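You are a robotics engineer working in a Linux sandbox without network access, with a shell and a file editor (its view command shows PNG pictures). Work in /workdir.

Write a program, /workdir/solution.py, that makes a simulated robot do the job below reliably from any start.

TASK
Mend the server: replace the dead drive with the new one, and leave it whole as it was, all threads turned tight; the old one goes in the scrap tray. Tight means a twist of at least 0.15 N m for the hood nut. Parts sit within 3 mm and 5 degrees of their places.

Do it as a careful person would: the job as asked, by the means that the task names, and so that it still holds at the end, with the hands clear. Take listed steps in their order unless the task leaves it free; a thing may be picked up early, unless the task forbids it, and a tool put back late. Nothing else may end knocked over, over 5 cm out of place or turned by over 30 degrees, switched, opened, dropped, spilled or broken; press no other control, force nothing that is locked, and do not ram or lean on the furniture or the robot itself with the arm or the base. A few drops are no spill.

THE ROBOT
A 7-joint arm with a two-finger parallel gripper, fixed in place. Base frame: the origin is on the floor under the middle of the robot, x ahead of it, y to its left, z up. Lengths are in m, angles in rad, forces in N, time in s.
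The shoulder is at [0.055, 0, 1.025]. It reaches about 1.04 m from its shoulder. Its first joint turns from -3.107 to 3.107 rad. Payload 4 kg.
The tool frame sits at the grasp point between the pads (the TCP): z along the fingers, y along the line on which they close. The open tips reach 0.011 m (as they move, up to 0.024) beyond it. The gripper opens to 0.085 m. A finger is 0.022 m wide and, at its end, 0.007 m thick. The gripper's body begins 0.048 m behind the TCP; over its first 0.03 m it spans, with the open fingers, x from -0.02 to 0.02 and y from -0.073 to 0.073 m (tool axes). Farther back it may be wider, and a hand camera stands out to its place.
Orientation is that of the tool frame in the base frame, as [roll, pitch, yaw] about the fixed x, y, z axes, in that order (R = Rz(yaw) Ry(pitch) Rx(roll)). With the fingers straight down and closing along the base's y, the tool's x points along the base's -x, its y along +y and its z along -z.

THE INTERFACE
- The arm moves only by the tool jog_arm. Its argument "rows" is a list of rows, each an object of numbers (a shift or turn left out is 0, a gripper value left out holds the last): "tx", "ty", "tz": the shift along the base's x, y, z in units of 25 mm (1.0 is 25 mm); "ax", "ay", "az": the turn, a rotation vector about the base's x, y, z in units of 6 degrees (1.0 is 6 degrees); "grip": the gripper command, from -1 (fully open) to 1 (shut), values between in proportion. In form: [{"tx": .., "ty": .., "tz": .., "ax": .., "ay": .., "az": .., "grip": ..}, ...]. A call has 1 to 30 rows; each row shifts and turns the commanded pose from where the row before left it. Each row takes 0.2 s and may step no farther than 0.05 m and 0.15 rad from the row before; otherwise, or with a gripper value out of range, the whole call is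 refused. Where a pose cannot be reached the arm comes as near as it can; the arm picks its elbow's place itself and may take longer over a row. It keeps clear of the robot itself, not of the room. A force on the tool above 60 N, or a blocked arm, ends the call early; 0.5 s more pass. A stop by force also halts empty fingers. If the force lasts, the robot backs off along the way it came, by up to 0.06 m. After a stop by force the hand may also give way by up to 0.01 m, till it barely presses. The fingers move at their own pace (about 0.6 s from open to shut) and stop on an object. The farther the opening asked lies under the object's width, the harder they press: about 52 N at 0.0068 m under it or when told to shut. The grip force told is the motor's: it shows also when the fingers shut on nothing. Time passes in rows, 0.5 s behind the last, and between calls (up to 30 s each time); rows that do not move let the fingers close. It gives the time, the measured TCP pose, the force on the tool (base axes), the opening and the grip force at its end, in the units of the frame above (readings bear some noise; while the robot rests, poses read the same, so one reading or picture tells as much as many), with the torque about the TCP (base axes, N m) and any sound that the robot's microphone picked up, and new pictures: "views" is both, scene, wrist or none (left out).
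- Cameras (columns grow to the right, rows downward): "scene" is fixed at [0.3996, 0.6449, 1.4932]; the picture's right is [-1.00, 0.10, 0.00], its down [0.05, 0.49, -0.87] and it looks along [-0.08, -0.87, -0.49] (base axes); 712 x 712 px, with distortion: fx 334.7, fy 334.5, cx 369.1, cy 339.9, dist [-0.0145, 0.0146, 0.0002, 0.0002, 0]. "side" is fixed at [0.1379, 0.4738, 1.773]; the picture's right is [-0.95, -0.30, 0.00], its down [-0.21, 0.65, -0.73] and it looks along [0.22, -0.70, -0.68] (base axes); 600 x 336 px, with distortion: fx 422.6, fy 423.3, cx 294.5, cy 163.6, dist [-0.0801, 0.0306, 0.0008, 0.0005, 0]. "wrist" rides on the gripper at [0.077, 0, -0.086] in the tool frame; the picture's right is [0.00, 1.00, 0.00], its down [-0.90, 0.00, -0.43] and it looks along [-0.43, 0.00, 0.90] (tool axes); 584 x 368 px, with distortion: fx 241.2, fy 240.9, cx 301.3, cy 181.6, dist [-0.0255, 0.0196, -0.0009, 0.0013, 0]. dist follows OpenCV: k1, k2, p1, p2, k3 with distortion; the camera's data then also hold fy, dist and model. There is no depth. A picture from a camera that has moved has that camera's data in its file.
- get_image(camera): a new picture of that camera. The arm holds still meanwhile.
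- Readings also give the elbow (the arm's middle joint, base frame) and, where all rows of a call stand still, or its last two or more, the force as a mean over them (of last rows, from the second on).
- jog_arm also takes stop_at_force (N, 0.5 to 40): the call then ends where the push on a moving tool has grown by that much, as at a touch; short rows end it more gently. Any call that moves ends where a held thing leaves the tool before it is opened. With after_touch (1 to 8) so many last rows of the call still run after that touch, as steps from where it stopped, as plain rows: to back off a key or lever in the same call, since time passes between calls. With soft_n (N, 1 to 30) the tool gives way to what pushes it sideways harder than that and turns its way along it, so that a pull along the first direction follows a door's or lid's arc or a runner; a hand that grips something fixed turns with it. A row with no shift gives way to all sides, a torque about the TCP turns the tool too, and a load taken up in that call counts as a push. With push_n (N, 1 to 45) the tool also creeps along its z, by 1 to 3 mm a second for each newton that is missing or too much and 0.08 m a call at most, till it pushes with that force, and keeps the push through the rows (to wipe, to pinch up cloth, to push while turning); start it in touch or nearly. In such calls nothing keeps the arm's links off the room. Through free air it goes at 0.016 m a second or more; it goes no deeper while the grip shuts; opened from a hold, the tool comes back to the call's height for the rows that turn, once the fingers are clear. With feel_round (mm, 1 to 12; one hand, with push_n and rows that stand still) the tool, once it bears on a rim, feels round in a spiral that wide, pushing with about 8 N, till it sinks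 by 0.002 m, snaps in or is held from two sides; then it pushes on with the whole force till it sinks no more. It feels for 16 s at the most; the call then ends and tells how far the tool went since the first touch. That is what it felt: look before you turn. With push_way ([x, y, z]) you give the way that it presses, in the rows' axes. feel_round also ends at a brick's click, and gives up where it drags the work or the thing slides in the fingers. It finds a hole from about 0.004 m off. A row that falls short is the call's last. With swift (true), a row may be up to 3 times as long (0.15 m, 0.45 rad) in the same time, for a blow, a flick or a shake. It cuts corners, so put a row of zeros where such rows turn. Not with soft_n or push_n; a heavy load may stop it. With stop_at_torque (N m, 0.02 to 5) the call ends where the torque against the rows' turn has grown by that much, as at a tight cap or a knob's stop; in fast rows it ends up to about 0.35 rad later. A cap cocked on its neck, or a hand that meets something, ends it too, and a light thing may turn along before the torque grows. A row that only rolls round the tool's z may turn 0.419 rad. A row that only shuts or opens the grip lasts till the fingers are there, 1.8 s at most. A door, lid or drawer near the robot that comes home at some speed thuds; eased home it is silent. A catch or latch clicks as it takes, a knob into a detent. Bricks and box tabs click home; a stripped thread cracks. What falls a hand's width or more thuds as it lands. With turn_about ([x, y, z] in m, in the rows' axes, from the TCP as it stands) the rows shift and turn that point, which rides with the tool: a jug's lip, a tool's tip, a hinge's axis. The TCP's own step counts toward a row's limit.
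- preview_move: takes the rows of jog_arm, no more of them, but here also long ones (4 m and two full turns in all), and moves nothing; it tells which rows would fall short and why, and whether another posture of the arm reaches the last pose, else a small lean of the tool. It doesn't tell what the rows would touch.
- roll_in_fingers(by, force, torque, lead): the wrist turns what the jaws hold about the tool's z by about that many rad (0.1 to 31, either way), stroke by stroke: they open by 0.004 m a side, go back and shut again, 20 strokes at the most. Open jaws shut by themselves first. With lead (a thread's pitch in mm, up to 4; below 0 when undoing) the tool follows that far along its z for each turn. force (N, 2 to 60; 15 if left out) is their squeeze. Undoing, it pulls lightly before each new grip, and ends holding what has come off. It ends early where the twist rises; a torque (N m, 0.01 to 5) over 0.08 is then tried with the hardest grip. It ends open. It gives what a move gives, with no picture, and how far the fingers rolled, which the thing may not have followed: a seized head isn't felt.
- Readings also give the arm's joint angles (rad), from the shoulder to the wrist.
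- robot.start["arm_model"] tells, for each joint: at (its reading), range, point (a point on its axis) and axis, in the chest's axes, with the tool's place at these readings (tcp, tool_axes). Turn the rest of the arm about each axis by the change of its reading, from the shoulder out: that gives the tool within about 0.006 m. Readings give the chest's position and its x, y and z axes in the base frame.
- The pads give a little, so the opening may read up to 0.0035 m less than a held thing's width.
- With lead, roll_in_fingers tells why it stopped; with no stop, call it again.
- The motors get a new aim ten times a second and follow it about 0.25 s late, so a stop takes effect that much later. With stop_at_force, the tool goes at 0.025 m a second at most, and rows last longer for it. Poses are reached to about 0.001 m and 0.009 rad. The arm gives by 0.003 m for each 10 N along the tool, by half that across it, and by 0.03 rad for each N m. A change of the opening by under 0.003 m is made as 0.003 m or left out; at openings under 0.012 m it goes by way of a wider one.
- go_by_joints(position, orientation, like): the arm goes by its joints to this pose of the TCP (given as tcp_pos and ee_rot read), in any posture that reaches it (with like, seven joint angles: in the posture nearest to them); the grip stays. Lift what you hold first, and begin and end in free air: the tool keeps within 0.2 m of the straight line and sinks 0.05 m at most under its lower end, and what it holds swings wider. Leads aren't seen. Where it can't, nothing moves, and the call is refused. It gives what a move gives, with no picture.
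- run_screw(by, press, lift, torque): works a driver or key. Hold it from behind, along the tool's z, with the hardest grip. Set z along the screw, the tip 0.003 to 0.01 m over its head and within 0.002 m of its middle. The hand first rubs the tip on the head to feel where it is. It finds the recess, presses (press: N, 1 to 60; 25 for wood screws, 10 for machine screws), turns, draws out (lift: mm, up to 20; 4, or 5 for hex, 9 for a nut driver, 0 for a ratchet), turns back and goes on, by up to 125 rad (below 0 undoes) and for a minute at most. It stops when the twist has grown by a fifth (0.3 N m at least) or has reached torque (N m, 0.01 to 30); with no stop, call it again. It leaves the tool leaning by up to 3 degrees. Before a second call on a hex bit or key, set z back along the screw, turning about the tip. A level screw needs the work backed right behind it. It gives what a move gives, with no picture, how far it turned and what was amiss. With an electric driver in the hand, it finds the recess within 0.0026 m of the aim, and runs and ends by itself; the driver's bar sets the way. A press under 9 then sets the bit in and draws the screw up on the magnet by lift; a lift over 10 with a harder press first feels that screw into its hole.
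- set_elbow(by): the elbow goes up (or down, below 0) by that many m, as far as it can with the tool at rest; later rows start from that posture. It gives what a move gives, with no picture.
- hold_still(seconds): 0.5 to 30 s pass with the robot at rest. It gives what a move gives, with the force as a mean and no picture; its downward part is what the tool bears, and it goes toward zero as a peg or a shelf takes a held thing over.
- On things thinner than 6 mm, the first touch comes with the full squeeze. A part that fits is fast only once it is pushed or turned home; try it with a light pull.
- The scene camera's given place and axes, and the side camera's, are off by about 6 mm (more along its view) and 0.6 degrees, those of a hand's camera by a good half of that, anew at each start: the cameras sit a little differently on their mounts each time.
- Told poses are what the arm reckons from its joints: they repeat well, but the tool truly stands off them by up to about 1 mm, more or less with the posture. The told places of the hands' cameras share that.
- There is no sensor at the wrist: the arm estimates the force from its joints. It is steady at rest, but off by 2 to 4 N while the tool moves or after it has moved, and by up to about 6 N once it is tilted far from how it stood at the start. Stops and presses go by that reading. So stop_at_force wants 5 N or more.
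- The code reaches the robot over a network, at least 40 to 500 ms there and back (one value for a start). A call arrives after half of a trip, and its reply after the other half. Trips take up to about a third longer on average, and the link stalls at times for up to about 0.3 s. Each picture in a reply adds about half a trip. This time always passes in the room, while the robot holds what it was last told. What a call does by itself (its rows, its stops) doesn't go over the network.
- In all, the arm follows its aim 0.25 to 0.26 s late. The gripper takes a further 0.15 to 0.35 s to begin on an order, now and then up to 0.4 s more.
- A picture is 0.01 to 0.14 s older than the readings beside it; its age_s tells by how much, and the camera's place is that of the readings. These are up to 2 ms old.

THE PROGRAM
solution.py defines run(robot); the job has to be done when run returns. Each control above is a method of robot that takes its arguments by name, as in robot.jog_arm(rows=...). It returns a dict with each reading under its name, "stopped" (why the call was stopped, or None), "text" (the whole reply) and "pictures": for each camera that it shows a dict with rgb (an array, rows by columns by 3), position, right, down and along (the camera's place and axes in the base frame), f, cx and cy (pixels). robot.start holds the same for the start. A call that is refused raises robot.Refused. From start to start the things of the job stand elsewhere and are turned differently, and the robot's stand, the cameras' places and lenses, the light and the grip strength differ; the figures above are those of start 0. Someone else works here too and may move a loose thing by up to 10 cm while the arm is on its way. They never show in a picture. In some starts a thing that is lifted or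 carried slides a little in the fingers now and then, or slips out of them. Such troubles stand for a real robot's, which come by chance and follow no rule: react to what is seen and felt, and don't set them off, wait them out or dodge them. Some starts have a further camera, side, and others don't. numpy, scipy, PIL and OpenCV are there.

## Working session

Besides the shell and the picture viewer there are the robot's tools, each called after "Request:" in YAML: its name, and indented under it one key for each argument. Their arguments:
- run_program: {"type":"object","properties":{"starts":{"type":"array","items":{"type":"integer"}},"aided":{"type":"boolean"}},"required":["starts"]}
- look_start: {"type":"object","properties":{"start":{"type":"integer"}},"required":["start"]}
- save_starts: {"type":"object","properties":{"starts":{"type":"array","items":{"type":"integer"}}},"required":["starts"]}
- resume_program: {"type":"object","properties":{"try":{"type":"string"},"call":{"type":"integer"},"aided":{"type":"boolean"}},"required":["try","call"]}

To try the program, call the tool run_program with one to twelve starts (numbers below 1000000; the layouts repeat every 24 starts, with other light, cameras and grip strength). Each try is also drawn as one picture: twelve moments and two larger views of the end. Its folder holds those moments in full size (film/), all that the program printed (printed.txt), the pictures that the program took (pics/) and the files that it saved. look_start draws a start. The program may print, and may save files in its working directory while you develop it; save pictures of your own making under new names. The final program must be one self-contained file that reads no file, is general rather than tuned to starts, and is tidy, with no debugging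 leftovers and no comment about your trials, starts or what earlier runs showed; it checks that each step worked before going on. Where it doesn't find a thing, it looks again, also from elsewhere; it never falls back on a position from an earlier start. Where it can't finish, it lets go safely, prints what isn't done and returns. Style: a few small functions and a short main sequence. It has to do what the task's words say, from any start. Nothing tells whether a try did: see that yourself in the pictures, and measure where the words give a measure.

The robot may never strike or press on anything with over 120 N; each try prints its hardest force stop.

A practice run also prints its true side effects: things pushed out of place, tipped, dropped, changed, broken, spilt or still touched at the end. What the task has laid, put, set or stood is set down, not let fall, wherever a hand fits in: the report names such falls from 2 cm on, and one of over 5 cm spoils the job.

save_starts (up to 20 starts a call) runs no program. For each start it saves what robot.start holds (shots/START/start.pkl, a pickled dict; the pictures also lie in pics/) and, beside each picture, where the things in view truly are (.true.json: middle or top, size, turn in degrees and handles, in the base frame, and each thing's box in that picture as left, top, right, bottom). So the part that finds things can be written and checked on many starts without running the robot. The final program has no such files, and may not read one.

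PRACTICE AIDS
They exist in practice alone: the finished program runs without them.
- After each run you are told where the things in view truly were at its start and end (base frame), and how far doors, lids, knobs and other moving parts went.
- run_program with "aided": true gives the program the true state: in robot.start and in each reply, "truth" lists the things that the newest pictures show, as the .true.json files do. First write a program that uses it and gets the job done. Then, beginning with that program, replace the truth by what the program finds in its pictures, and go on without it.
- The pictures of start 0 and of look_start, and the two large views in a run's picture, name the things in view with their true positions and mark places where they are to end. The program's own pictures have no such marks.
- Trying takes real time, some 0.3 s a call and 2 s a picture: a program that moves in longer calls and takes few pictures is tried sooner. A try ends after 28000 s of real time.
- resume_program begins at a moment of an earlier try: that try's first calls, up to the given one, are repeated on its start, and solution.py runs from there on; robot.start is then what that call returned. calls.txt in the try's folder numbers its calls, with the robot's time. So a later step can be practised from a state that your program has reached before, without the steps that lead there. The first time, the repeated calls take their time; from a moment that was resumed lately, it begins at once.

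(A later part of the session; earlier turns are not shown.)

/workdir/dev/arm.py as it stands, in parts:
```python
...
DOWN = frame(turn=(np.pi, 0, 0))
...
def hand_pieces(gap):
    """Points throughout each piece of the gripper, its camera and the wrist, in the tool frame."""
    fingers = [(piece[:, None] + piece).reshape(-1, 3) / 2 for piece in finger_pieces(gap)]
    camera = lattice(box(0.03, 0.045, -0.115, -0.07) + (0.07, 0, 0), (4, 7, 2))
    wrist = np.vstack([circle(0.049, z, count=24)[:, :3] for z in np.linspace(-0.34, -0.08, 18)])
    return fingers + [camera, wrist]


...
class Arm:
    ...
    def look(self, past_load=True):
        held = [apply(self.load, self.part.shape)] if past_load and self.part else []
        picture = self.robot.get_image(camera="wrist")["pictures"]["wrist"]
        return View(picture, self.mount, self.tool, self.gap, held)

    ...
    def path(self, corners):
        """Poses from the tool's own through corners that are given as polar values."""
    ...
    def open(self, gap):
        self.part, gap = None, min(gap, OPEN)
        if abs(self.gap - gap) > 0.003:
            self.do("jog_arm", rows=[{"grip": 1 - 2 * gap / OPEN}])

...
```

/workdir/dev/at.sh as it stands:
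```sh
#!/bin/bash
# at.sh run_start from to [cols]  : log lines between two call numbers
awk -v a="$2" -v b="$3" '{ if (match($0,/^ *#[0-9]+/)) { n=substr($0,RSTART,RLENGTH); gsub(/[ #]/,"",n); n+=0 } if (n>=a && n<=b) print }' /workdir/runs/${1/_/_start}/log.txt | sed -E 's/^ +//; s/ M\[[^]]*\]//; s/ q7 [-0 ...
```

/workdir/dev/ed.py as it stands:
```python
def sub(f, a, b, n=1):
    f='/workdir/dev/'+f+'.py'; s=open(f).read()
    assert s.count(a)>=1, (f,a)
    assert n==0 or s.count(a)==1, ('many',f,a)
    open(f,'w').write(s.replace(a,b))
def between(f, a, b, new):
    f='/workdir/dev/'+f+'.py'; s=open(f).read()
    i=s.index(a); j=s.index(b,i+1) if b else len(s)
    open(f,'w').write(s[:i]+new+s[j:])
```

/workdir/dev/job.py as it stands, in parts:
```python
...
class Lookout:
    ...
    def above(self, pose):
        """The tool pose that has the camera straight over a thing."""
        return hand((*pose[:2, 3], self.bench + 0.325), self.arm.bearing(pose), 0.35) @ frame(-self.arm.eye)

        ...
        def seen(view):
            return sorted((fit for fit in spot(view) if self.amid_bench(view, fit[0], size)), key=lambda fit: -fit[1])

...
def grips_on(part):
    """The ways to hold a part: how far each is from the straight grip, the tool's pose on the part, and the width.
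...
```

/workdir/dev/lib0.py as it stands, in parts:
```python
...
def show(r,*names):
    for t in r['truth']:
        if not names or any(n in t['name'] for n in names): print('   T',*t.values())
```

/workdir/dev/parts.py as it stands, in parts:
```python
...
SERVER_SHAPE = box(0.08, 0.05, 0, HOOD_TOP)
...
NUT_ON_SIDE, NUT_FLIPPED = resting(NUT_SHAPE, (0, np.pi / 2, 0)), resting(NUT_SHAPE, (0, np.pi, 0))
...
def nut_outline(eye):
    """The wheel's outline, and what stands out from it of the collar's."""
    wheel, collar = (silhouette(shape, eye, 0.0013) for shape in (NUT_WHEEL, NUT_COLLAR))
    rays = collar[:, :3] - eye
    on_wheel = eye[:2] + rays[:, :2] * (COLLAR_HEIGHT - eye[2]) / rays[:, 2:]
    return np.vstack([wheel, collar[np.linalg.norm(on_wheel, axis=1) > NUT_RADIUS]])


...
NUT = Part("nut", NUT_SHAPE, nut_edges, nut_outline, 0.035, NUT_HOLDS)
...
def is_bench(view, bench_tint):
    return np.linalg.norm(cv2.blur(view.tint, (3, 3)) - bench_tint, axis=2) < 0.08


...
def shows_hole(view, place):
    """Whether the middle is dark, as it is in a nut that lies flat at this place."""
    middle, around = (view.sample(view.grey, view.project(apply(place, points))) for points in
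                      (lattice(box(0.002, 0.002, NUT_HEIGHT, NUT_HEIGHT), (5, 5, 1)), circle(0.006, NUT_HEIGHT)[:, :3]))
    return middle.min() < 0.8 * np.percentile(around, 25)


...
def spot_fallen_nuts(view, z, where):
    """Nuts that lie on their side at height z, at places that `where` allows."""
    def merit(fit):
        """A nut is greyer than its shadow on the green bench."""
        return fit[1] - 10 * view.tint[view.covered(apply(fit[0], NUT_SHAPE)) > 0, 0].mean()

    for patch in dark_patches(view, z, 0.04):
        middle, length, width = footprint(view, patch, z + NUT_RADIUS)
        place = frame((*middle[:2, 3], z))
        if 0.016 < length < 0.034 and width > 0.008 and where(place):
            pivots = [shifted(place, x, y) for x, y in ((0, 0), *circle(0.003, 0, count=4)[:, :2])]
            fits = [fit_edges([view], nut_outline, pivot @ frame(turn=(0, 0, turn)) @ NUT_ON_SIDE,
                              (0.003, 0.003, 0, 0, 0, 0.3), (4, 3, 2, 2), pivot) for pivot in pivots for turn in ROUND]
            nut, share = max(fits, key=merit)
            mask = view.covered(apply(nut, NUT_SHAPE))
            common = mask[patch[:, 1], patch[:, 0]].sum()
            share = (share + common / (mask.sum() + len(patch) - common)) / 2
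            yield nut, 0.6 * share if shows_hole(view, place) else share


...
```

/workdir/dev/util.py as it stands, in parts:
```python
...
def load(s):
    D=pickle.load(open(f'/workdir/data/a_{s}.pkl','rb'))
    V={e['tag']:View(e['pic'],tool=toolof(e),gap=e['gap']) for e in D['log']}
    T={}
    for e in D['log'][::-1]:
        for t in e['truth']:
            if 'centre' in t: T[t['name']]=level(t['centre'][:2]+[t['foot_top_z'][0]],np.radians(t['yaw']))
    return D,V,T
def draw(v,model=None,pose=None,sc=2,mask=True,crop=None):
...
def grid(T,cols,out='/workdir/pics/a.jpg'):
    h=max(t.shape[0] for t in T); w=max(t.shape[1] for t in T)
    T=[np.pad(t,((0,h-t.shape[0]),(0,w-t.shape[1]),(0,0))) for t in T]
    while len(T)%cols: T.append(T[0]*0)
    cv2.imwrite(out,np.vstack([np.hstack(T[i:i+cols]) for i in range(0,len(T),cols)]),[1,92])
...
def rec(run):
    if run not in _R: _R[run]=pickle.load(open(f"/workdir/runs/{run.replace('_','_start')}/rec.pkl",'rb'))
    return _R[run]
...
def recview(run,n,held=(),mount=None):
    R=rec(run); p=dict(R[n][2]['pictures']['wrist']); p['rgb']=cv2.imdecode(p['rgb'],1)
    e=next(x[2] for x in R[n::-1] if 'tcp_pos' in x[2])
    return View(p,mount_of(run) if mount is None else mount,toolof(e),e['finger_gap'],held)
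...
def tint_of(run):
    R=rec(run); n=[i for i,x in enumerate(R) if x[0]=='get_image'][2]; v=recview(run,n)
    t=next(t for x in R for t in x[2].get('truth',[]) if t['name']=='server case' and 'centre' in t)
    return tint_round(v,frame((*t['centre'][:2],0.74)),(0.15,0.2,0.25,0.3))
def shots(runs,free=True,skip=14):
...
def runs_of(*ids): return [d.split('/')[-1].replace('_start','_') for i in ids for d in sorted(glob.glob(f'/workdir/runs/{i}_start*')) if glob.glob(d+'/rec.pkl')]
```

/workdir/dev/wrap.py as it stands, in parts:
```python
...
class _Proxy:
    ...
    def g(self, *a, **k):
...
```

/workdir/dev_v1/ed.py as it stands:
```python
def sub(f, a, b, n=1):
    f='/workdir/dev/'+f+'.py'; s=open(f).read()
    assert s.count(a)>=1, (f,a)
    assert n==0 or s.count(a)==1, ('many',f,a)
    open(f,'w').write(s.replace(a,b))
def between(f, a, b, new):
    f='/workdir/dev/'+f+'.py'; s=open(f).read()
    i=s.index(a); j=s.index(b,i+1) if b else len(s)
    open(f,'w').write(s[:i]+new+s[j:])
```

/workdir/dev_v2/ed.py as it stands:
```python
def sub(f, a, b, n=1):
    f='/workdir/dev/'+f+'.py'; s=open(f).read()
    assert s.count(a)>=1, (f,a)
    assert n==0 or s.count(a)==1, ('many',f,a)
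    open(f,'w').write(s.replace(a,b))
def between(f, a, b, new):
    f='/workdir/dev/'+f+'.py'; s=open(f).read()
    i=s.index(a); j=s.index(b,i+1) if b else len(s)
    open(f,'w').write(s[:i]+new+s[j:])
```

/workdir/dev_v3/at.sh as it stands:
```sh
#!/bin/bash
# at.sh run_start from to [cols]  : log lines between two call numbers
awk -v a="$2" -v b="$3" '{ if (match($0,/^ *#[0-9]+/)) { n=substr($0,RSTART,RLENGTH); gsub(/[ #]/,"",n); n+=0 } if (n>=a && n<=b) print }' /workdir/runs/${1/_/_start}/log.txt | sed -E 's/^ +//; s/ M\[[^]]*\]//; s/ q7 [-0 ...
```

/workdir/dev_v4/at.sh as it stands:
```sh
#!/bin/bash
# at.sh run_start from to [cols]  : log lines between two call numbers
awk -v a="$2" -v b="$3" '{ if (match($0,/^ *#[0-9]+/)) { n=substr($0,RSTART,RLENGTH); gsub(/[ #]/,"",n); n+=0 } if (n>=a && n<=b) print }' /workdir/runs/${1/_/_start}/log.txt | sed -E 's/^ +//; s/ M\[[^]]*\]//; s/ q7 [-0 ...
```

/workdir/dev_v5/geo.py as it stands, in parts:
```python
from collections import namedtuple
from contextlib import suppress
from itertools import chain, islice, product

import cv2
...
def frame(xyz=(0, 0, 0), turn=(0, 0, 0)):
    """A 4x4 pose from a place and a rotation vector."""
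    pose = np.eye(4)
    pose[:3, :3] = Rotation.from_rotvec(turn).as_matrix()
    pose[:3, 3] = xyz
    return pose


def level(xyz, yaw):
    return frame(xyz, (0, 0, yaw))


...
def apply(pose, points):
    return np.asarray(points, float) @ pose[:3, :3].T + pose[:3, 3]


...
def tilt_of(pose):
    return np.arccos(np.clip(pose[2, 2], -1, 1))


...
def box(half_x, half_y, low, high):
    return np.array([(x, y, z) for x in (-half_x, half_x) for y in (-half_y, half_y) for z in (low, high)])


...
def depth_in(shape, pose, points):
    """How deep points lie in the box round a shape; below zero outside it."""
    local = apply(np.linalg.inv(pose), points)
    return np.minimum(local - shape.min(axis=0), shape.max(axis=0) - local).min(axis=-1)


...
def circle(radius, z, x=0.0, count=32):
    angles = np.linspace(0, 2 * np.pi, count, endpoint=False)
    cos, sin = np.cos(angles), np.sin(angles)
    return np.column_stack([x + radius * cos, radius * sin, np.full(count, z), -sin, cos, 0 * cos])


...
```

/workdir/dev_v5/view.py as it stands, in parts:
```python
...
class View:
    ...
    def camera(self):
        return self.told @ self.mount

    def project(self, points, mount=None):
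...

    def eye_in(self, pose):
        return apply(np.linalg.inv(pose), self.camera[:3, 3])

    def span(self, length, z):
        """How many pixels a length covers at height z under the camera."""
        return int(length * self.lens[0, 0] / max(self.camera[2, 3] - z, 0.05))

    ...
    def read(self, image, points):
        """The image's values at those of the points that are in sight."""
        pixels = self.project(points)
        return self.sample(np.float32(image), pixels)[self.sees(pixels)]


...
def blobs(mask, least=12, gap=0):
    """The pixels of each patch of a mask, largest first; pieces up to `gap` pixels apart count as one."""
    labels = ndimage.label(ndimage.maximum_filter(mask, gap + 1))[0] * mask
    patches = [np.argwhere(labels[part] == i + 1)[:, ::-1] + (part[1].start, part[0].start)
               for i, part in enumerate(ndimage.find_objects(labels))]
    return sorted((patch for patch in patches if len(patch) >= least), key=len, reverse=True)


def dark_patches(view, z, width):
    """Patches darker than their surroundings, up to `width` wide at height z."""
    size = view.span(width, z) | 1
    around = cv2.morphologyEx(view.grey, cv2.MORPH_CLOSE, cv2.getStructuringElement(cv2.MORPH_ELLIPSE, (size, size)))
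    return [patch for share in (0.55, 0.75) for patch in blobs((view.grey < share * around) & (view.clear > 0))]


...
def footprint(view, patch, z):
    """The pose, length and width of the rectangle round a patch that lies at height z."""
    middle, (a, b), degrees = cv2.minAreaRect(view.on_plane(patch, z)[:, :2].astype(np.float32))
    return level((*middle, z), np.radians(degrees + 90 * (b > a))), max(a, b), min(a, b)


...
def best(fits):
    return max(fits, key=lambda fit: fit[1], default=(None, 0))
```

View /workdir/pics/a.jpg

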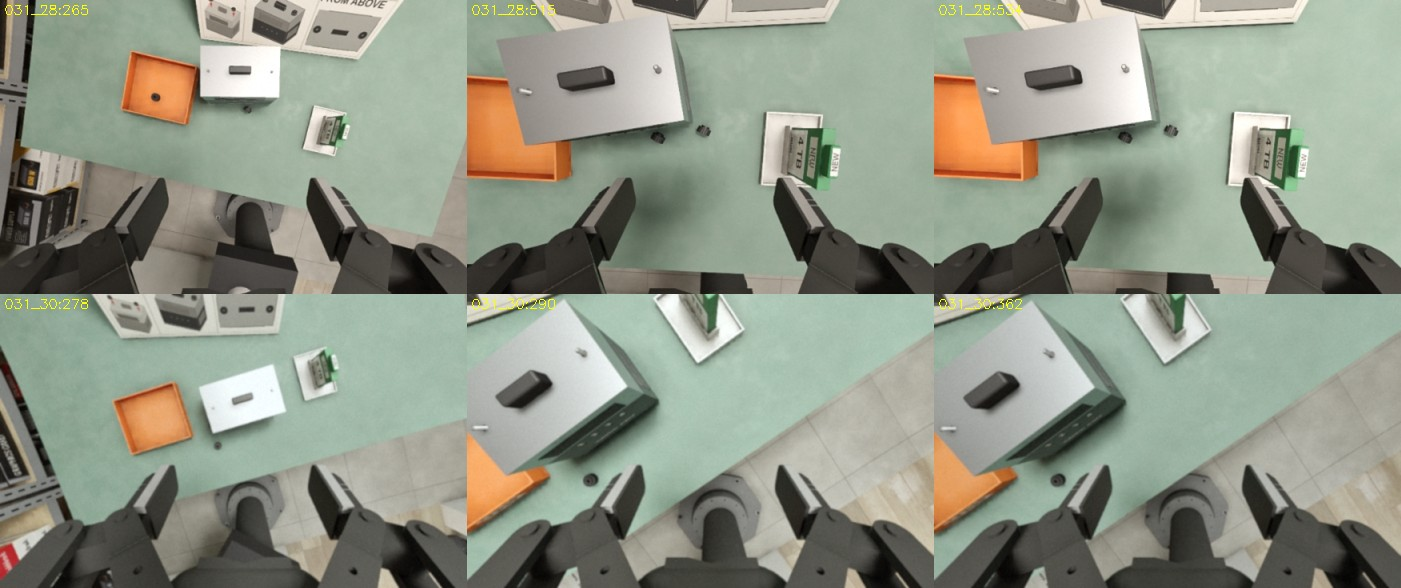

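```bash
cd /workdir && dev/at.sh 031_30 284 400 150 | grep -vE "^#[0-9]+ t[0-9]+ x" | sed -E 's/(server|new|scrap|spare|dead)[^;]*;? ?//g' | grep -v "^TRUTH *$" | tr '\n' ' ' | sed 's/get_image//g' | fold -w 4000 | head -3; echo; dev/at.sh 031_28 268 345 150 | grep -vE "^#[0-9]+ t[0-9]+ x" | sed -E 's/(server|new|scrap|spare|dead)[^;]*;? ?//g' | grep -v "^TRUTH *$" | tr '\n' ' ' | sed 's/get_image//g' | fold -w 3000 | head -2
```

```text
#284   > find_nut > nut_on_hood #287   best (None,0) > nut_on_bench 0.0220 > find nut _ 0.0220 #290   #293   best (<0.3324,-0.3605,0.7405 y0.0 t0.000>,0.6333) #296   best (<0.3325,-0.3606,0.7405 y0.0 t0.000>,0.6667) #299   best (<0.3327,-0.3606,0.7405 y0.0 t0.000>,0.6667) #302   #305   best (<0.3325,-0.3603,0.7405 y0.0 t0.000>,0.6000) #308   best (<0.3319,-0.3606,0.7405 y0.0 t0.000>,0.7000) #311   #314   best (<0.3323,-0.3606,0.7405 y0.0 t0.000>,0.6667) #317   best (None,0) #320   best (<0.3737,-0.4066,0.7405 y0.0 t0.000>,0.5588) #323   #326   #329   best (<0.3324,-0.3607,0.7405 y0.0 t0.000>,0.6667) #332   best (None,0) #335   best (<0.3736,-0.4065,0.7405 y0.0 t0.000>,0.4667) #338   #341   best (<0.3313,-0.3574,0.7405 y0.0 t0.000>,0.6667) #344   best (<0.3326,-0.3604,0.7405 y0.0 t0.000>,0.6333) #347   best (<0.3728,-0.4056,0.7405 y0.0 t0.000>,0.5333) #350   #353   #356   best (<0.3322,-0.3603,0.7405 y0.0 t0.000>,0.7000) #359   best (<0.3326,-0.3607,0.7405 y0.0 t0.000>,0.6333) ! find the nut is not to be seen > nut_on_bench 0.1100 > find nut _ 0.1100 #362   #365   best (<0.3323,-0.3603,0.7405 y0.0 t0.000>,0.6667) #368   best (<0.3320,-0.3606,0.7405 y0.0 t0.000>,0.6364) #371   best (<0.3321,-0.3607,0.7405 y0.0 t0.000>,0.6364) #374   #377   best (<0.3324,-0.3606,0.7405 y0.0 t0.000>,0.7333) < find <0.3324,-0.3606,0.7405 y0.0 t0.000> < nut_on_bench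 <0.3324,-0.3606,0.7405 y0.0 t0.000> < find_nut <0.3324,-0.3606,0.7405 y0.0 t0.000> > fetch nut <0.3324,-0.3606,0.7405 y0.0 t0.000> > try_best ((11.9840,<0.0052,0.0000,-0.0141 y180.0 t0.150>,0.0214),(11.6848,<0.0083,0.0000,-0.0149 y180.0 t0.299>,0.0214),(11.3856,<0.0110,0.0000,-0.0 > take nut <0.3324,-0.3606,0.7405 y0.0 t0.000> <-0.0000,0.0052,0.0267 y90.0 t0.150> 0.0214 #378 t942 grip=0.12  p[0.3064,-0.3275,0.9584] F[0.1,0.9,0.5] gap 0.0373 gf 0.1  > line_up nut <0.3324,-0.3606,0.7405 y0.0 t0.000> <-0.0000,0.0052,0.0267 y90.0 t0.150> 0.0350 #383   fit (<0.3327,-0.3586,0.7405 y0.0 t0.000>,0.9143)  #385   fit (<0.3329,-0.3590,0.7405 y0.0 t0.000>,0.9429)  < line_up <0.3329,-0.3590,0.7405 y0.0 t0.000> #388 t961 grip=1.00  p[0.3333,-0.3533,0.7671] F[-1.0,0.0,1.0] gap 0.0216 gf 45.0  TRUTH hood nut1 [0.333,-0.361,0.747] y-78.0 t180; hood nut2 [0.373,-0.406,0.746] y70.0 t180 #389 t962 hold_still seconds=0.5 p[0.3333,-0.3533,0.7671] F[-1.0,-0.1,1.0] gap 0.0216 gf 44.8  < try_best (3.2992,<-0.0000,0.0052,0.0267 y90.0 t0.150>,0.0214) > lift 0.1600 TRUTH hood nut1 [0.333,-0.361,0.863] y-78.0 t180 TRUTH hood nut1 [0.333,-0.361,0.906] y-78.0 t180 > park <0.3324,-0.3606,0.7405 y0.0 t0.000> > free_spot <0.3324,-0.3606,0.7405 y-134.5 t0.000> [(160,3)] 0.0800 < free_spot <0.3650,-0.2700,0.7405 y-134.5 t0.000> > put_down <0.3650,-0.2700,0.7405 y-134.5 t0.000> > try_best (<0.3650,-0.2700,0.7405 y-134.5 t0.000>,<0.3695,-0.2744,0.7512 y-134.6 t1.571>,<0.3605,-0.2656,0.7512 y-134.2 t1.571>) _ _ TRUTH hood nut1 [0.333,-0.361,0.907] y-78.0 t180 TRUTH hood nut1 [0.354,-0.303,0.907] y-144.0 t177 TRUTH hood nut1 [0.363,-0.269,0.907] y178.0 t180 TRUTH hood nut1 [0.363,-0.269,0.778] y178.0 t180 < try_best <0.3650,-0.2700,0.7405 y-104.5 t0.000> > check_load > lower <0.3650,-0.2700,0.7405 y-104.5 t0.000>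 0.0200 TRUTH hood nut1 [0.363,-0.269,0.767] y178.0 t180 TRUTH hood nut1 [0.363,-0.27,0.747] y178.0 t180 < lower 0.0000 > let_go #398 t994 grip=0.12  p[0.371,-0.2715,0.7671] F[-1.4,-1.1,1.1] gap 0.0373 gf 0.2  > find_nut > nut_on_hood 
#268   #271   > find_nut > nut_on_hood #274   best (None,0) > nut_on_bench 0.0220 > find nut _ 0.0220 #277   #280   best (None,0) #283   #286   best (None,0) #289   best (<0.1672,-0.5583,0.7405 y0.0 t0.000>,0.3800) #292   #295   best (<0.1675,-0.5576,0.7405 y0.0 t0.000>,0.5200) #298   best (<0.1673,-0.5573,0.7405 y0.0 t0.000>,0.4800) #301   #304   #307   best (<0.1677,-0.5569,0.7405 y0.0 t0.000>,0.4600) #310   best (None,0) #313   best (<0.1665,-0.5585,0.7405 y0.0 t0.000>,0.3800) #316   #319   best (None,0) #322   best (None,0) #325   #328   #331   best (<0.1675,-0.5575,0.7405 y0.0 t0.000>,0.3200) #334   best (None,0) #337   best (None,0) ! find the nut is not to be seen > nut_on_bench 0.1100 > find nut _ 0.1100 #340   #343   best (<0.1674,-0.5573,0.7405 y0.0 t0.000>,0.4200) 
```

```bash
cd /workdir && cat > dev/t57.py <<'EOF'
exec(open('/workdir/dev/util.py').read())
D=[]
for run,n,v,T in shots(runs_of('030','031')):
    c=v.camera[:3,3]
    for t in T:
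        if t['name']!='hood nut': continue
        p=np.array(t['centre'])
        if np.linalg.norm(c[:2]-p[:2])<0.02 and c[2]>1.0 and (p[2]<0.76):
            D.append((run,n,t['tilt'],p,t['yaw']))
pickle.dump(D,open('/workdir/data/above.pkl','wb'))
import collections
print(collections.Counter((d[0],round(d[2]/90)) for d in D))
out=[]; seen=set()
for want in (180,0):
  k=0
  for run,n,tl,p,_ in D:
    key=(run,tuple(p.round(2)),want)
    if abs(tl-want)>10 or key in seen or k>=(20 if want else 10): continue
    seen.add(key); k+=1
    v=recview(run,n); q=v.project(p[None])[0].round().astype(int); r=16
    im=v.rgb[q[1]-r:q[1]+r,q[0]-r:q[0]+r,::-1]
    out.append(cv2.resize((255*(im/255)**0.6).astype(np.uint8),(140,140),interpolation=cv2.INTER_CUBIC))
  while len(out)%10: out.append(out[0]*0)
grid(out,10)
EOF
rm -f pics/a.jpg; python3 dev/t57.py
```

```text
Counter({('030_28', 1): 30, ('031_41', 0): 12, ('031_30', 0): 11, ('030_24', 1): 9, ('030_24', 2): 9, ('031_26', 0): 9, ('031_28', 0): 8, ('030_28', 0): 7, ('031_32', 0): 7, ('030_35', 1): 6, ('030_35', 2): 5, ('031_34', 0): 5, ('030_35', 0): 4, ('031_28', 1): 4, ('031_32', 2): 4, ('030_28', 2): 3, ('031_30', 2): 3, ('031_34', 2): 3, ('030_24', 0): 2, ('031_41', 1): 2})
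```

View /workdir/pics/a.jpg

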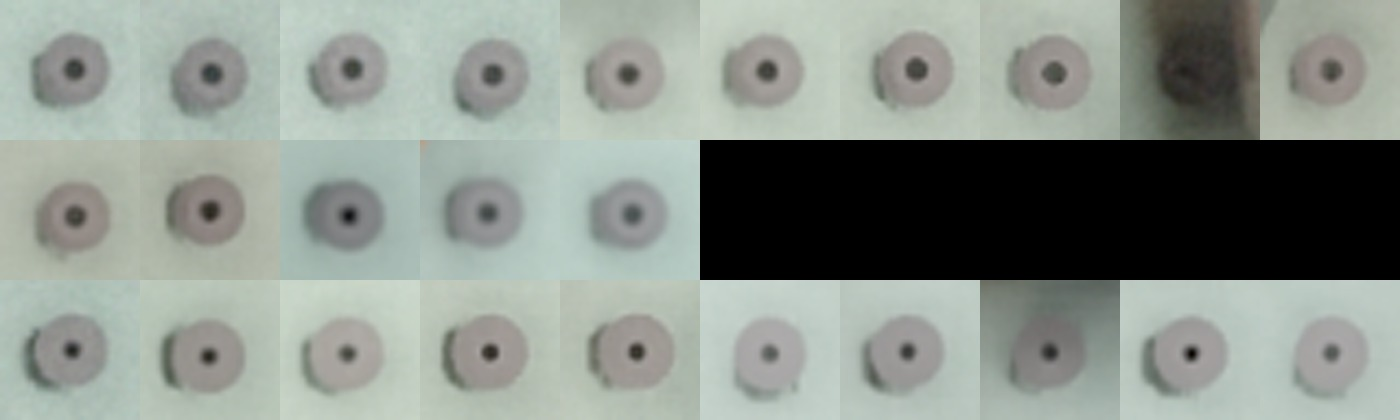

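```bash
cd /workdir && cat > dev/t58.py <<'EOF'
exec(open('/workdir/dev/util.py').read())
out=[]
for run,n,p in (('031_30',293,(0.333,-0.361,0.746)),('031_30',308,(0.333,-0.361,0.746)),('031_30',320,(0.373,-0.406,0.746)),('031_30',335,(0.373,-0.406,0.746)),('031_28',295,(0.166,-0.56,0.751)),('031_28',307,(0.166,-0.56,0.751))):
    v=recview(run,n); q=v.project(np.array([p]))[0].round().astype(int); r=30
    im=v.rgb[q[1]-r:q[1]+r,q[0]-r:q[0]+r,::-1]
    out.append(cv2.resize((255*(im/255)**0.6).astype(np.uint8),(240,240),interpolation=cv2.INTER_CUBIC))
    t=v.tint[q[1]-r:q[1]+r,q[0]-r:q[0]+r,0]
    out.append(cv2.resize(np.dstack([np.clip(128+t*600,0,255).astype(np.uint8)]*3),(240,240),interpolation=cv2.INTER_CUBIC))
grid(out[::2]+out[1::2],6)
EOF
rm -f pics/a.jpg; python3 dev/t58.py
```

```text
(no output)
```

View /workdir/pics/a.jpg

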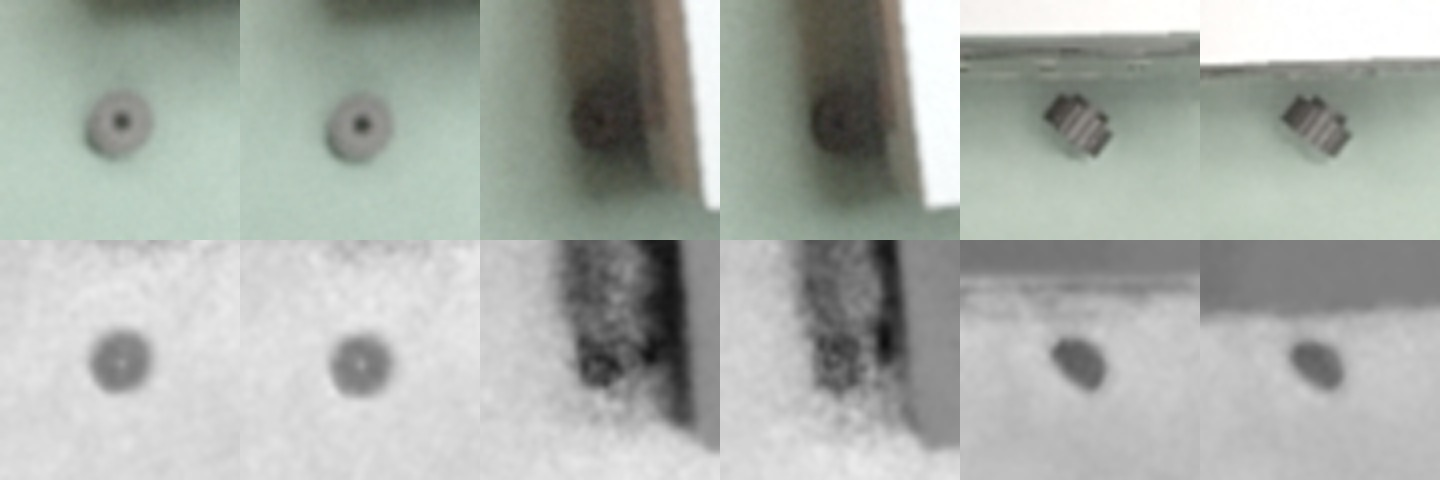

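```bash
cd /workdir && cat > /tmp/e.py <<'EOF'
import sys; sys.path.insert(0,'dev')
from ed import *
sub('geo','from contextlib import suppress\n','from contextlib import suppress\nfrom copy import copy\n')
sub('view','''    def eye_in(self, pose):''','''    def unshadowed(self):
        """The same view with greenness for brightness, so that shadows on the bench don't show."""
        view = copy(self)
        view.smooth = np.dstack([100 * np.exp(3 * self.tint[..., 0].clip(-1, 1))] * 3)
        return view

    def eye_in(self, pose):''')
sub('view','''    size = view.span(width, z) | 1
    around = cv2.morphologyEx(view.grey, cv2.MORPH_CLOSE, cv2.getStructuringElement(cv2.MORPH_ELLIPSE, (size, size)))
    return [patch for share in (0.55, 0.75) for patch in blobs((view.grey < share * around) & (view.clear > 0))]''',
'''    size, grey = view.span(width, z) | 1, view.smooth.mean(axis=2)
    around = cv2.morphologyEx(grey, cv2.MORPH_CLOSE, cv2.getStructuringElement(cv2.MORPH_ELLIPSE, (size, size)))
    return [patch for share in (0.55, 0.75) for patch in blobs((grey < share * around) & (view.clear > 0))]''')
EOF
python3 /tmp/e.py; cat > dev/t59.py <<'EOF'
exec(open('/workdir/dev/util.py').read())
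runs=sys.argv[2:]; R=[]
for run in runs:
    tint=tint_of(run); case=next(t for x in rec(run) for t in x[2].get('truth',[]) if t['name']=='server case' and 'centre' in t)
    S=level((*case['centre'][:2],0.74),np.radians(case['yaw'])); sq=level((0,0,0),np.arctan2(S[1,3],S[0,3]-0.055)-np.pi/2)
    if S[:3,0]@sq[:3,0]<0: S=S@frame(turn=(0,0,np.pi))
    k=0
    for _,n,v,T in shots([run]):
        c=v.camera[:3,3]
        if not 1.05<c[2]<1.08 or v.camera[2,2]>-0.98: continue
        N=[t for t in T if t['name']=='hood nut']
        near=any(np.linalg.norm(np.array(t['centre'][:2])-c[:2])<0.02 and t['centre'][2]<0.76 for t in N)
        k+=1
        if not near and k%5: continue
        B=is_bench(v,tint)
        def amid(pose,radius):
            around=np.vstack([circle(s*radius,0.7404)[:,:3] for s in (1,1.3,1.6)]); b=v.read(B,around+(*pose[:2,3],0)); return b.sum()>0.27*len(b)
        def where(pose): return (amid(pose,0.022) or amid(pose,0.11)) and (np.linalg.inv(S)@pose)[1,3]<0.13
        F=[]
        for nm,w in (('rgb',v),('tint',v.unshadowed())):
            for kind,f in (('flat',spot_flat_nuts),('side',spot_fallen_nuts)):
                for pose,sh in f(w,0.7404,where):
                    F.append((nm,kind,apply(pose,(0,0,0.007)),pose[:3,2],sh,amid(pose,0.022)))
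        R.append((run,n,c,[(t['centre'],t['yaw'],t['tilt']) for t in N],F))
pickle.dump(R,open(sys.argv[1],'wb'))
EOF
(timeout 560 python3 dev/t59.py data/n1.pkl 031_26 031_28 031_30 030_24 030_35 > /tmp/n1.txt 2>&1 &) ; timeout 560 python3 dev/t59.py data/n2.pkl 031_32 031_34 031_41 030_28 2>&1 | tail -5; sleep 20; cat /tmp/n1.txt; ls -la data/n?.pkl
```

```text
-rw-r--r-- 1 agent agent 236622 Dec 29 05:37 data/n1.pkl
-rw-r--r-- 1 agent agent 222245 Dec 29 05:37 data/n2.pkl
```

```bash
cd /workdir && cat > dev/t60.py <<'EOF'
import pickle,numpy as np,collections
R=pickle.load(open('data/n1.pkl','rb'))+pickle.load(open('data/n2.pkl','rb'))
print(len(R))
st=collections.Counter(); 
for run,n,c,N,F in R:
    N=[x for x in N if x[0][2]<0.76]
    for p,yaw,tl in N:
        if np.linalg.norm(np.array(p[:2])-c[:2])>0.02: continue
        kind='side' if abs(tl-90)<20 else 'flat'
        row=[]
        for nm in (('rgb',),('tint',),('rgb','tint')):
            f=[x for x in F if x[0] in nm and np.linalg.norm(x[2][:2]-p[:2])<0.012]
            b=max(f,key=lambda x:x[4],default=None)
            ok=b is not None and b[4]>0.7
            r='miss' if not ok else 'wrong' if b[1]!=kind else 'off' if np.linalg.norm(b[2][:2]-p[:2])>0.0045 or kind=='side' and abs((np.degrees(np.arctan2(b[3][1],b[3][0]))-yaw-90+90)%180-90)>12 else 'ok'
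            st[kind,'+'.join(nm),r]+=1; row.append(r+('' if b is None else f' {b[0]} {b[1]} {b[4]:.2f}'))
        if not row[2].startswith('ok'): print(run,n,kind,row)
    for x in F:
        if x[4]>0.7 and all(np.linalg.norm(x[2][:2]-p[:2])>0.012 for p,_,_ in N):
            st['FP',x[0],x[1],x[5]]+=1
            print('FP',run,n,x[0],x[1],x[2].round(3),round(x[4],2),x[5],'d',np.linalg.norm(x[2][:2]-c[:2]).round(2))
for k in sorted(st): print(k,st[k])
EOF
python3 dev/t60.py | cut -c1-150 | tail -70
```

```text
FP 031_41 357 tint side [ 0.619 -0.202  0.751] 0.71 False d 0.38
FP 031_41 385 rgb side [ 0.158 -0.164  0.751] 0.7 False d 0.22
FP 031_41 385 tint side [ 0.243 -0.579  0.751] 0.7 True d 0.2
FP 031_41 388 rgb side [ 0.159 -0.165  0.751] 0.71 False d 0.22
FP 031_41 427 rgb flat [-0.043 -0.481  0.747] 0.72 False d 0.35
FP 030_28 200 tint side [ 0.566 -0.252  0.751] 0.71 False d 0.38
FP 030_28 206 rgb side [-0.097 -0.551  0.751] 0.77 False d 0.37
FP 030_28 243 rgb flat [-0.089 -0.554  0.747] 0.74 False d 0.35
FP 030_28 271 rgb flat [ 0.207 -0.465  0.747] 0.83 True d 0.01
FP 030_28 271 tint flat [ 0.208 -0.465  0.747] 0.8 True d 0.01
FP 030_28 329 rgb flat [ 0.175 -0.478  0.747] 0.8 True d 0.14
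FP 030_28 383 rgb flat [ 0.169 -0.477  0.747] 0.9 True d 0.14
FP 030_28 472 tint side [ 0.567 -0.283  0.751] 0.72 False d 0.39
FP 030_28 475 tint side [ 0.567 -0.283  0.751] 0.72 False d 0.39
030_28 503 side ['off rgb side 0.71', 'miss tint side 0.54', 'off rgb side 0.71']
FP 030_28 503 rgb side [ 0.287 -0.556  0.751] 0.82 True d 0.12
FP 030_28 503 tint side [ 0.289 -0.557  0.751] 0.71 True d 0.12
FP 030_28 506 rgb flat [-0.082 -0.544  0.747] 0.71 False d 0.28
FP 030_28 506 tint side [ 0.29  -0.558  0.751] 0.75 True d 0.11
FP 030_28 506 tint side [ 0.539 -0.289  0.751] 0.73 False d 0.41
FP 030_28 515 tint side [ 0.291 -0.56   0.751] 0.75 True d 0.11
FP 030_28 515 tint side [ 0.538 -0.288  0.751] 0.7 False d 0.4
FP 030_28 521 rgb side [ 0.287 -0.557  0.751] 0.81 True d 0.12
FP 030_28 521 tint side [-0.151 -0.606  0.751] 0.71 False d 0.35
FP 030_28 521 tint side [ 0.288 -0.557  0.751] 0.79 True d 0.12
FP 030_28 546 rgb side [ 0.288 -0.558  0.751] 0.73 True d 0.13
FP 030_28 546 tint side [ 0.289 -0.558  0.751] 0.72 True d 0.13
FP 030_28 549 tint side [ 0.288 -0.559  0.751] 0.79 True d 0.12
FP 030_28 555 tint side [ 0.29  -0.561  0.751] 0.77 True d 0.12
FP 030_28 561 rgb side [ 0.101 -0.716  0.751] 0.73 False d 0.24
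FP 030_28 561 tint side [ 0.288 -0.559  0.751] 0.81 True d 0.12
FP 030_28 564 tint side [ 0.287 -0.557  0.751] 0.79 True d 0.11
FP 030_28 593 tint side [ 0.289 -0.56   0.751] 0.78 True d 0.12
FP 030_28 596 rgb side [ 0.286 -0.557  0.751] 0.75 True d 0.13
FP 030_28 596 tint side [ 0.287 -0.556  0.751] 0.82 True d 0.13
FP 030_28 599 tint side [ 0.288 -0.558  0.751] 0.78 True d 0.11
FP 030_28 626 rgb side [ 0.287 -0.557  0.751] 0.76 True d 0.13
FP 030_28 626 tint side [ 0.287 -0.557  0.751] 0.76 True d 0.13
FP 030_28 632 tint side [ 0.288 -0.557  0.751] 0.83 True d 0.11
FP 030_28 635 tint side [ 0.287 -0.557  0.751] 0.72 True d 0.11
FP 030_28 635 tint side [ 0.537 -0.288  0.751] 0.71 False d 0.41
FP 030_28 644 tint side [ 0.289 -0.558  0.751] 0.76 True d 0.11
FP 030_28 647 rgb side [ 0.288 -0.558  0.751] 0.79 True d 0.12
FP 030_28 647 tint side [ 0.288 -0.557  0.751] 0.81 True d 0.12
FP 030_28 647 tint side [ 0.533 -0.286  0.751] 0.73 False d 0.41
FP 030_28 675 rgb side [ 0.29  -0.558  0.751] 0.8 True d 0.13
FP 030_28 675 tint side [ 0.288 -0.556  0.751] 0.76 True d 0.12
FP 030_28 678 tint side [ 0.287 -0.555  0.751] 0.79 True d 0.12
FP 030_28 707 tint side [ 0.288 -0.556  0.751] 0.76 True d 0.12
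FP 030_28 710 tint side [ 0.288 -0.555  0.751] 0.76 True d 0.12
('FP', 'rgb', 'flat', np.False_) 10
('FP', 'rgb', 'flat', np.True_) 14
('FP', 'rgb', 'side', np.False_) 12
('FP', 'rgb', 'side', np.True_) 17
('FP', 'tint', 'flat', np.True_) 7
('FP', 'tint', 'side', np.False_) 28
('FP', 'tint', 'side', np.True_) 35
('flat', 'rgb', 'miss') 11
('flat', 'rgb', 'ok') 80
('flat', 'rgb+tint', 'miss') 7
('flat', 'rgb+tint', 'ok') 84
('flat', 'tint', 'miss') 13
('flat', 'tint', 'ok') 78
('side', 'rgb', 'miss') 2
('side', 'rgb', 'off') 1
('side', 'rgb', 'ok') 45
('side', 'rgb+tint', 'miss') 2
('side', 'rgb+tint', 'off') 1
('side', 'rgb+tint', 'ok') 45
('side', 'tint', 'miss') 48
```

```bash
cd /workdir && python3 dev/t60.py | grep -v ^FP | cut -c1-150 | head -12; cat > dev/t61.py <<'EOF'
exec(open('/workdir/dev/util.py').read())
out=[]
for run,n,p in (('031_28',295,(0.166,-0.56,0.751)),('031_28',307,(0.166,-0.56,0.751)),('030_24',455,(0.375,-0.309,0.751)),('030_28',173,(0.249,-0.446,0.751))):
    v=recview(run,n); q=v.project(np.array([p]))[0].round().astype(int); r=20
    for w in (v,v.unshadowed()):
        F=list(spot_fallen_nuts(w,0.7404,lambda pl: np.linalg.norm(pl[:2,3]-p[:2])<0.015))
        print(run,n,[(round(s,2),int(np.degrees(np.arctan2(x[1,2],x[0,2])))) for x,s in F],[ (round(footprint(w,pt,0.751)[1],3),len(pt)) for pt in dark_patches(w,0.7404,0.04) if np.linalg.norm(pt-q,axis=1).min()<3], shows_hole(v,frame((*p[:2],0.7404))))
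        w=copy(w); w.rgb=np.clip(w.smooth,0,255)
        nut=best(F)[0]
        out.append(draw(w,None if nut is None else nut_outline(v.eye_in(nut)),nut,sc=5,mask=False,crop=(q[0]-r,q[1]-r,q[0]+r,q[1]+r)))
grid(out,8)
EOF
rm -f pics/a.jpg; python3 dev/t61.py
```

```text
205
031_30 489 flat ['miss rgb flat 0.50', 'miss', 'miss rgb flat 0.50']
031_30 535 flat ['miss rgb flat 0.57', 'miss', 'miss rgb flat 0.57']
031_30 645 flat ['miss rgb flat 0.53', 'miss', 'miss rgb flat 0.53']
030_24 299 flat ['miss rgb flat 0.67', 'miss tint flat 0.70', 'miss tint flat 0.70']
030_24 302 flat ['miss rgb flat 0.63', 'miss tint flat 0.70', 'miss tint flat 0.70']
030_24 311 flat ['miss rgb flat 0.70', 'miss tint flat 0.63', 'miss rgb flat 0.70']
030_24 493 side ['miss rgb side 0.69', 'miss tint side 0.62', 'miss rgb side 0.69']
031_34 331 flat ['miss rgb flat 0.70', 'miss tint flat 0.70', 'miss rgb flat 0.70']
031_41 354 side ['miss rgb side 0.68', 'miss', 'miss rgb side 0.68']
030_28 503 side ['off rgb side 0.71', 'miss tint side 0.54', 'off rgb side 0.71']
('FP', 'rgb', 'flat', np.False_) 10
031_28 295 [] [(0.015, 112), (0.264, 3511)] False
031_28 295 [(np.float64(0.61), 54)] [(0.018, 118)] False
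031_28 307 [] [(0.136, 700), (0.236, 2821)] False
031_28 307 [] [(0.015, 105)] False
030_24 455 [(np.float64(0.67), 33), (np.float64(0.74), 33)] [(0.022, 164), (0.023, 252)] False
030_24 455 [(np.float64(0.65), 6)] [(0.017, 106)] False
030_28 173 [(np.float64(0.75), -168), (np.float64(0.77), -166)] [(0.021, 195), (0.022, 249)] False
030_28 173 [(np.float64(0.56), -5)] [(0.017, 103)] False
```

View /workdir/pics/a.jpg

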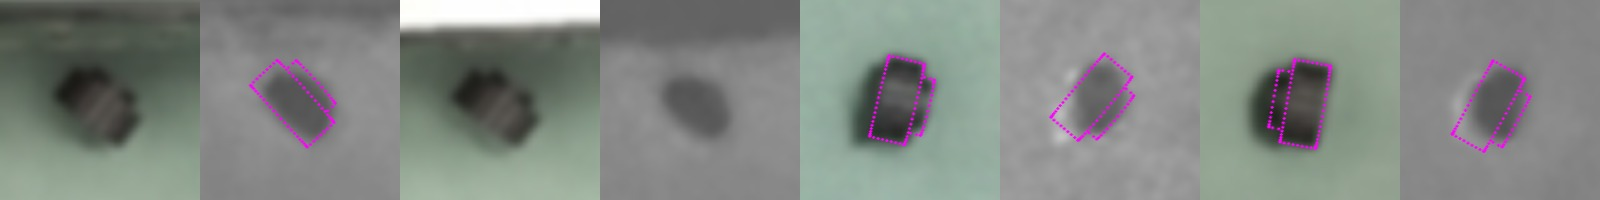

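```bash
cd /workdir && cat > /tmp/e.py <<'EOF'
import sys; sys.path.insert(0,'dev')
from ed import *
sub('geo','from copy import copy\n','')
between('view','    def unshadowed(self):','    def eye_in','')
sub('view','''    size, grey = view.span(width, z) | 1, view.smooth.mean(axis=2)
    around = cv2.morphologyEx(grey, cv2.MORPH_CLOSE, cv2.getStructuringElement(cv2.MORPH_ELLIPSE, (size, size)))
    return [patch for share in (0.55, 0.75) for patch in blobs((grey < share * around) & (view.clear > 0))]''',
'''    size = view.span(width, z) | 1
    around = cv2.morphologyEx(view.grey, cv2.MORPH_CLOSE, cv2.getStructuringElement(cv2.MORPH_ELLIPSE, (size, size)))
    return [patch for share in shares for patch in blobs((view.grey < share * around) & (view.clear > 0))]''')
sub('view','def dark_patches(view, z, width):','def dark_patches(view, z, width, shares=(0.55, 0.75)):')
sub('parts','for patch in dark_patches(view, z, 0.04):\n        middle,','for patch in dark_patches(view, z, 0.025, (0.6, 0.7, 0.8)):\n        middle,')
EOF
python3 /tmp/e.py; cat > dev/t62.py <<'EOF'
exec(open('/workdir/dev/util.py').read())
D=[d for d in pickle.load(open('/workdir/data/above.pkl','rb')) if abs(d[2]-90)<20]
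D+=[('031_28',n,90,np.array((0.166,-0.56,0.751)),-27) for n in (289,295,298,307,313,331,343)]
V=[recview(d[0],d[1]) for d in D]
dp=dark_patches
for width,shares in ((0.04,(0.55,0.75)),(0.04,(0.4,0.55,0.75)),(0.025,(0.55,0.75)),(0.025,(0.6,0.7,0.8)),(0.02,(0.55,0.75))):
    dark_patches=lambda v,z,w,s=None: dp(v,z,width,shares)
    r=[]
    for (run,n,tl,p,yaw),v in zip(D,V):
        nut,s=best(spot_fallen_nuts(v,0.7404,lambda pl: np.linalg.norm(pl[:2,3]-p[:2])<0.015))
        e=99 if nut is None else abs((np.degrees(np.arctan2(nut[1,2],nut[0,2]))-yaw)%180-90)
        r.append((s,e))
    r=np.array(r); print(width,shares,len(r),'ok',((r[:,0]>0.7)&(r[:,1]<12)).sum(),'low',((r[:,0]<=0.7)&(r[:,0]>0.5)&(r[:,1]<12)).sum(),'off',((r[:,0]>0.5)&(r[:,1]>=12)).sum(),r[-7:,0].round(2))
EOF
python3 dev/t62.py
```

```text
0.04 (0.55, 0.75) 58 ok 45 low 2 off 4 [0.   0.   0.   0.   0.   0.   0.31]
0.04 (0.4, 0.55, 0.75) 58 ok 45 low 2 off 4 [0.   0.   0.   0.   0.   0.   0.31]
0.025 (0.55, 0.75) 58 ok 45 low 2 off 4 [0. 0. 0. 0. 0. 0. 0.]
0.025 (0.6, 0.7, 0.8) 58 ok 49 low 2 off 4 [0.   0.39 0.76 0.79 0.77 0.   0.81]
0.02 (0.55, 0.75) 58 ok 23 low 19 off 3 [0. 0. 0. 0. 0. 0. 0.]
```

```bash
cd /workdir && cat > dev/t63.py <<'EOF'
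exec(open('/workdir/dev/util.py').read()); exec(open('/workdir/dev/arm.py').read()); exec(open('/workdir/dev/job.py').read())
S=level((0,0,0),0)
solids=[(box(2,2,-1,0),S),(SERVER_SHAPE,S)]
def depth(tool,gap): return max(depth_in(sh,p,apply(tool,pc)).max() for pc in hand_pieces(gap) for sh,p in solids)
G=list(grips_on(NUT))
for play in (0.016,0.008):
  for name,st in (('flat',np.eye(4)),('side',NUT_ON_SIDE)):
    for d in (0.0115,0.016,0.022,0.03,0.04):
        row=[]
        for yaw in ([0] if name=='flat' else range(-90,91,15)):
            pose=level((0,-0.05-d,0),np.radians(yaw))@st
            row.append(min(depth(pose@g,w+play) for _,g,w in G if tilt_of(pose@g@DOWN)<1.01))
        print(play,name,d,np.round(np.array(row)*1000).astype(int))
EOF
python3 dev/t63.py
```

```text
0.016 flat 0.0115 [-1]
0.016 flat 0.016 [-1]
0.016 flat 0.022 [-1]
0.016 flat 0.03 [-1]
0.016 flat 0.04 [-2]
0.016 side 0.0115 [-1  1  8 12 13 14 17 14 13 12  8  1 -1]
0.016 side 0.016 [-1 -1  4  9 11 12 13 12 11  9  4 -1 -1]
0.016 side 0.022 [-3 -2 -1  3  9  9  9  9  9  3 -1 -2 -3]
0.016 side 0.03 [-3 -3 -3 -1  1  9  9  9  1 -1 -3 -3 -3]
0.016 side 0.04 [-5 -5 -3 -1 -1  6  9  6 -1 -1 -3 -5 -5]
0.008 flat 0.0115 [0]
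0.008 flat 0.016 [-1]
0.008 flat 0.022 [-1]
0.008 flat 0.03 [-1]
0.008 flat 0.04 [-1]
0.008 side 0.0115 [-1  1  7 10 11 11 14 11 11 10  7  1 -1]
0.008 side 0.016 [-1 -1  2  6  9 10 10 10  9  6  2 -1 -1]
0.008 side 0.022 [-2 -2 -1  0  6  8  8  8  6  0 -1 -2 -2]
0.008 side 0.03 [-2 -2 -2  0  0  8  8  8  0  0 -2 -2 -2]
0.008 side 0.04 [-4 -4 -3 -1  0  4  8  4  0 -1 -3 -4 -4]
```

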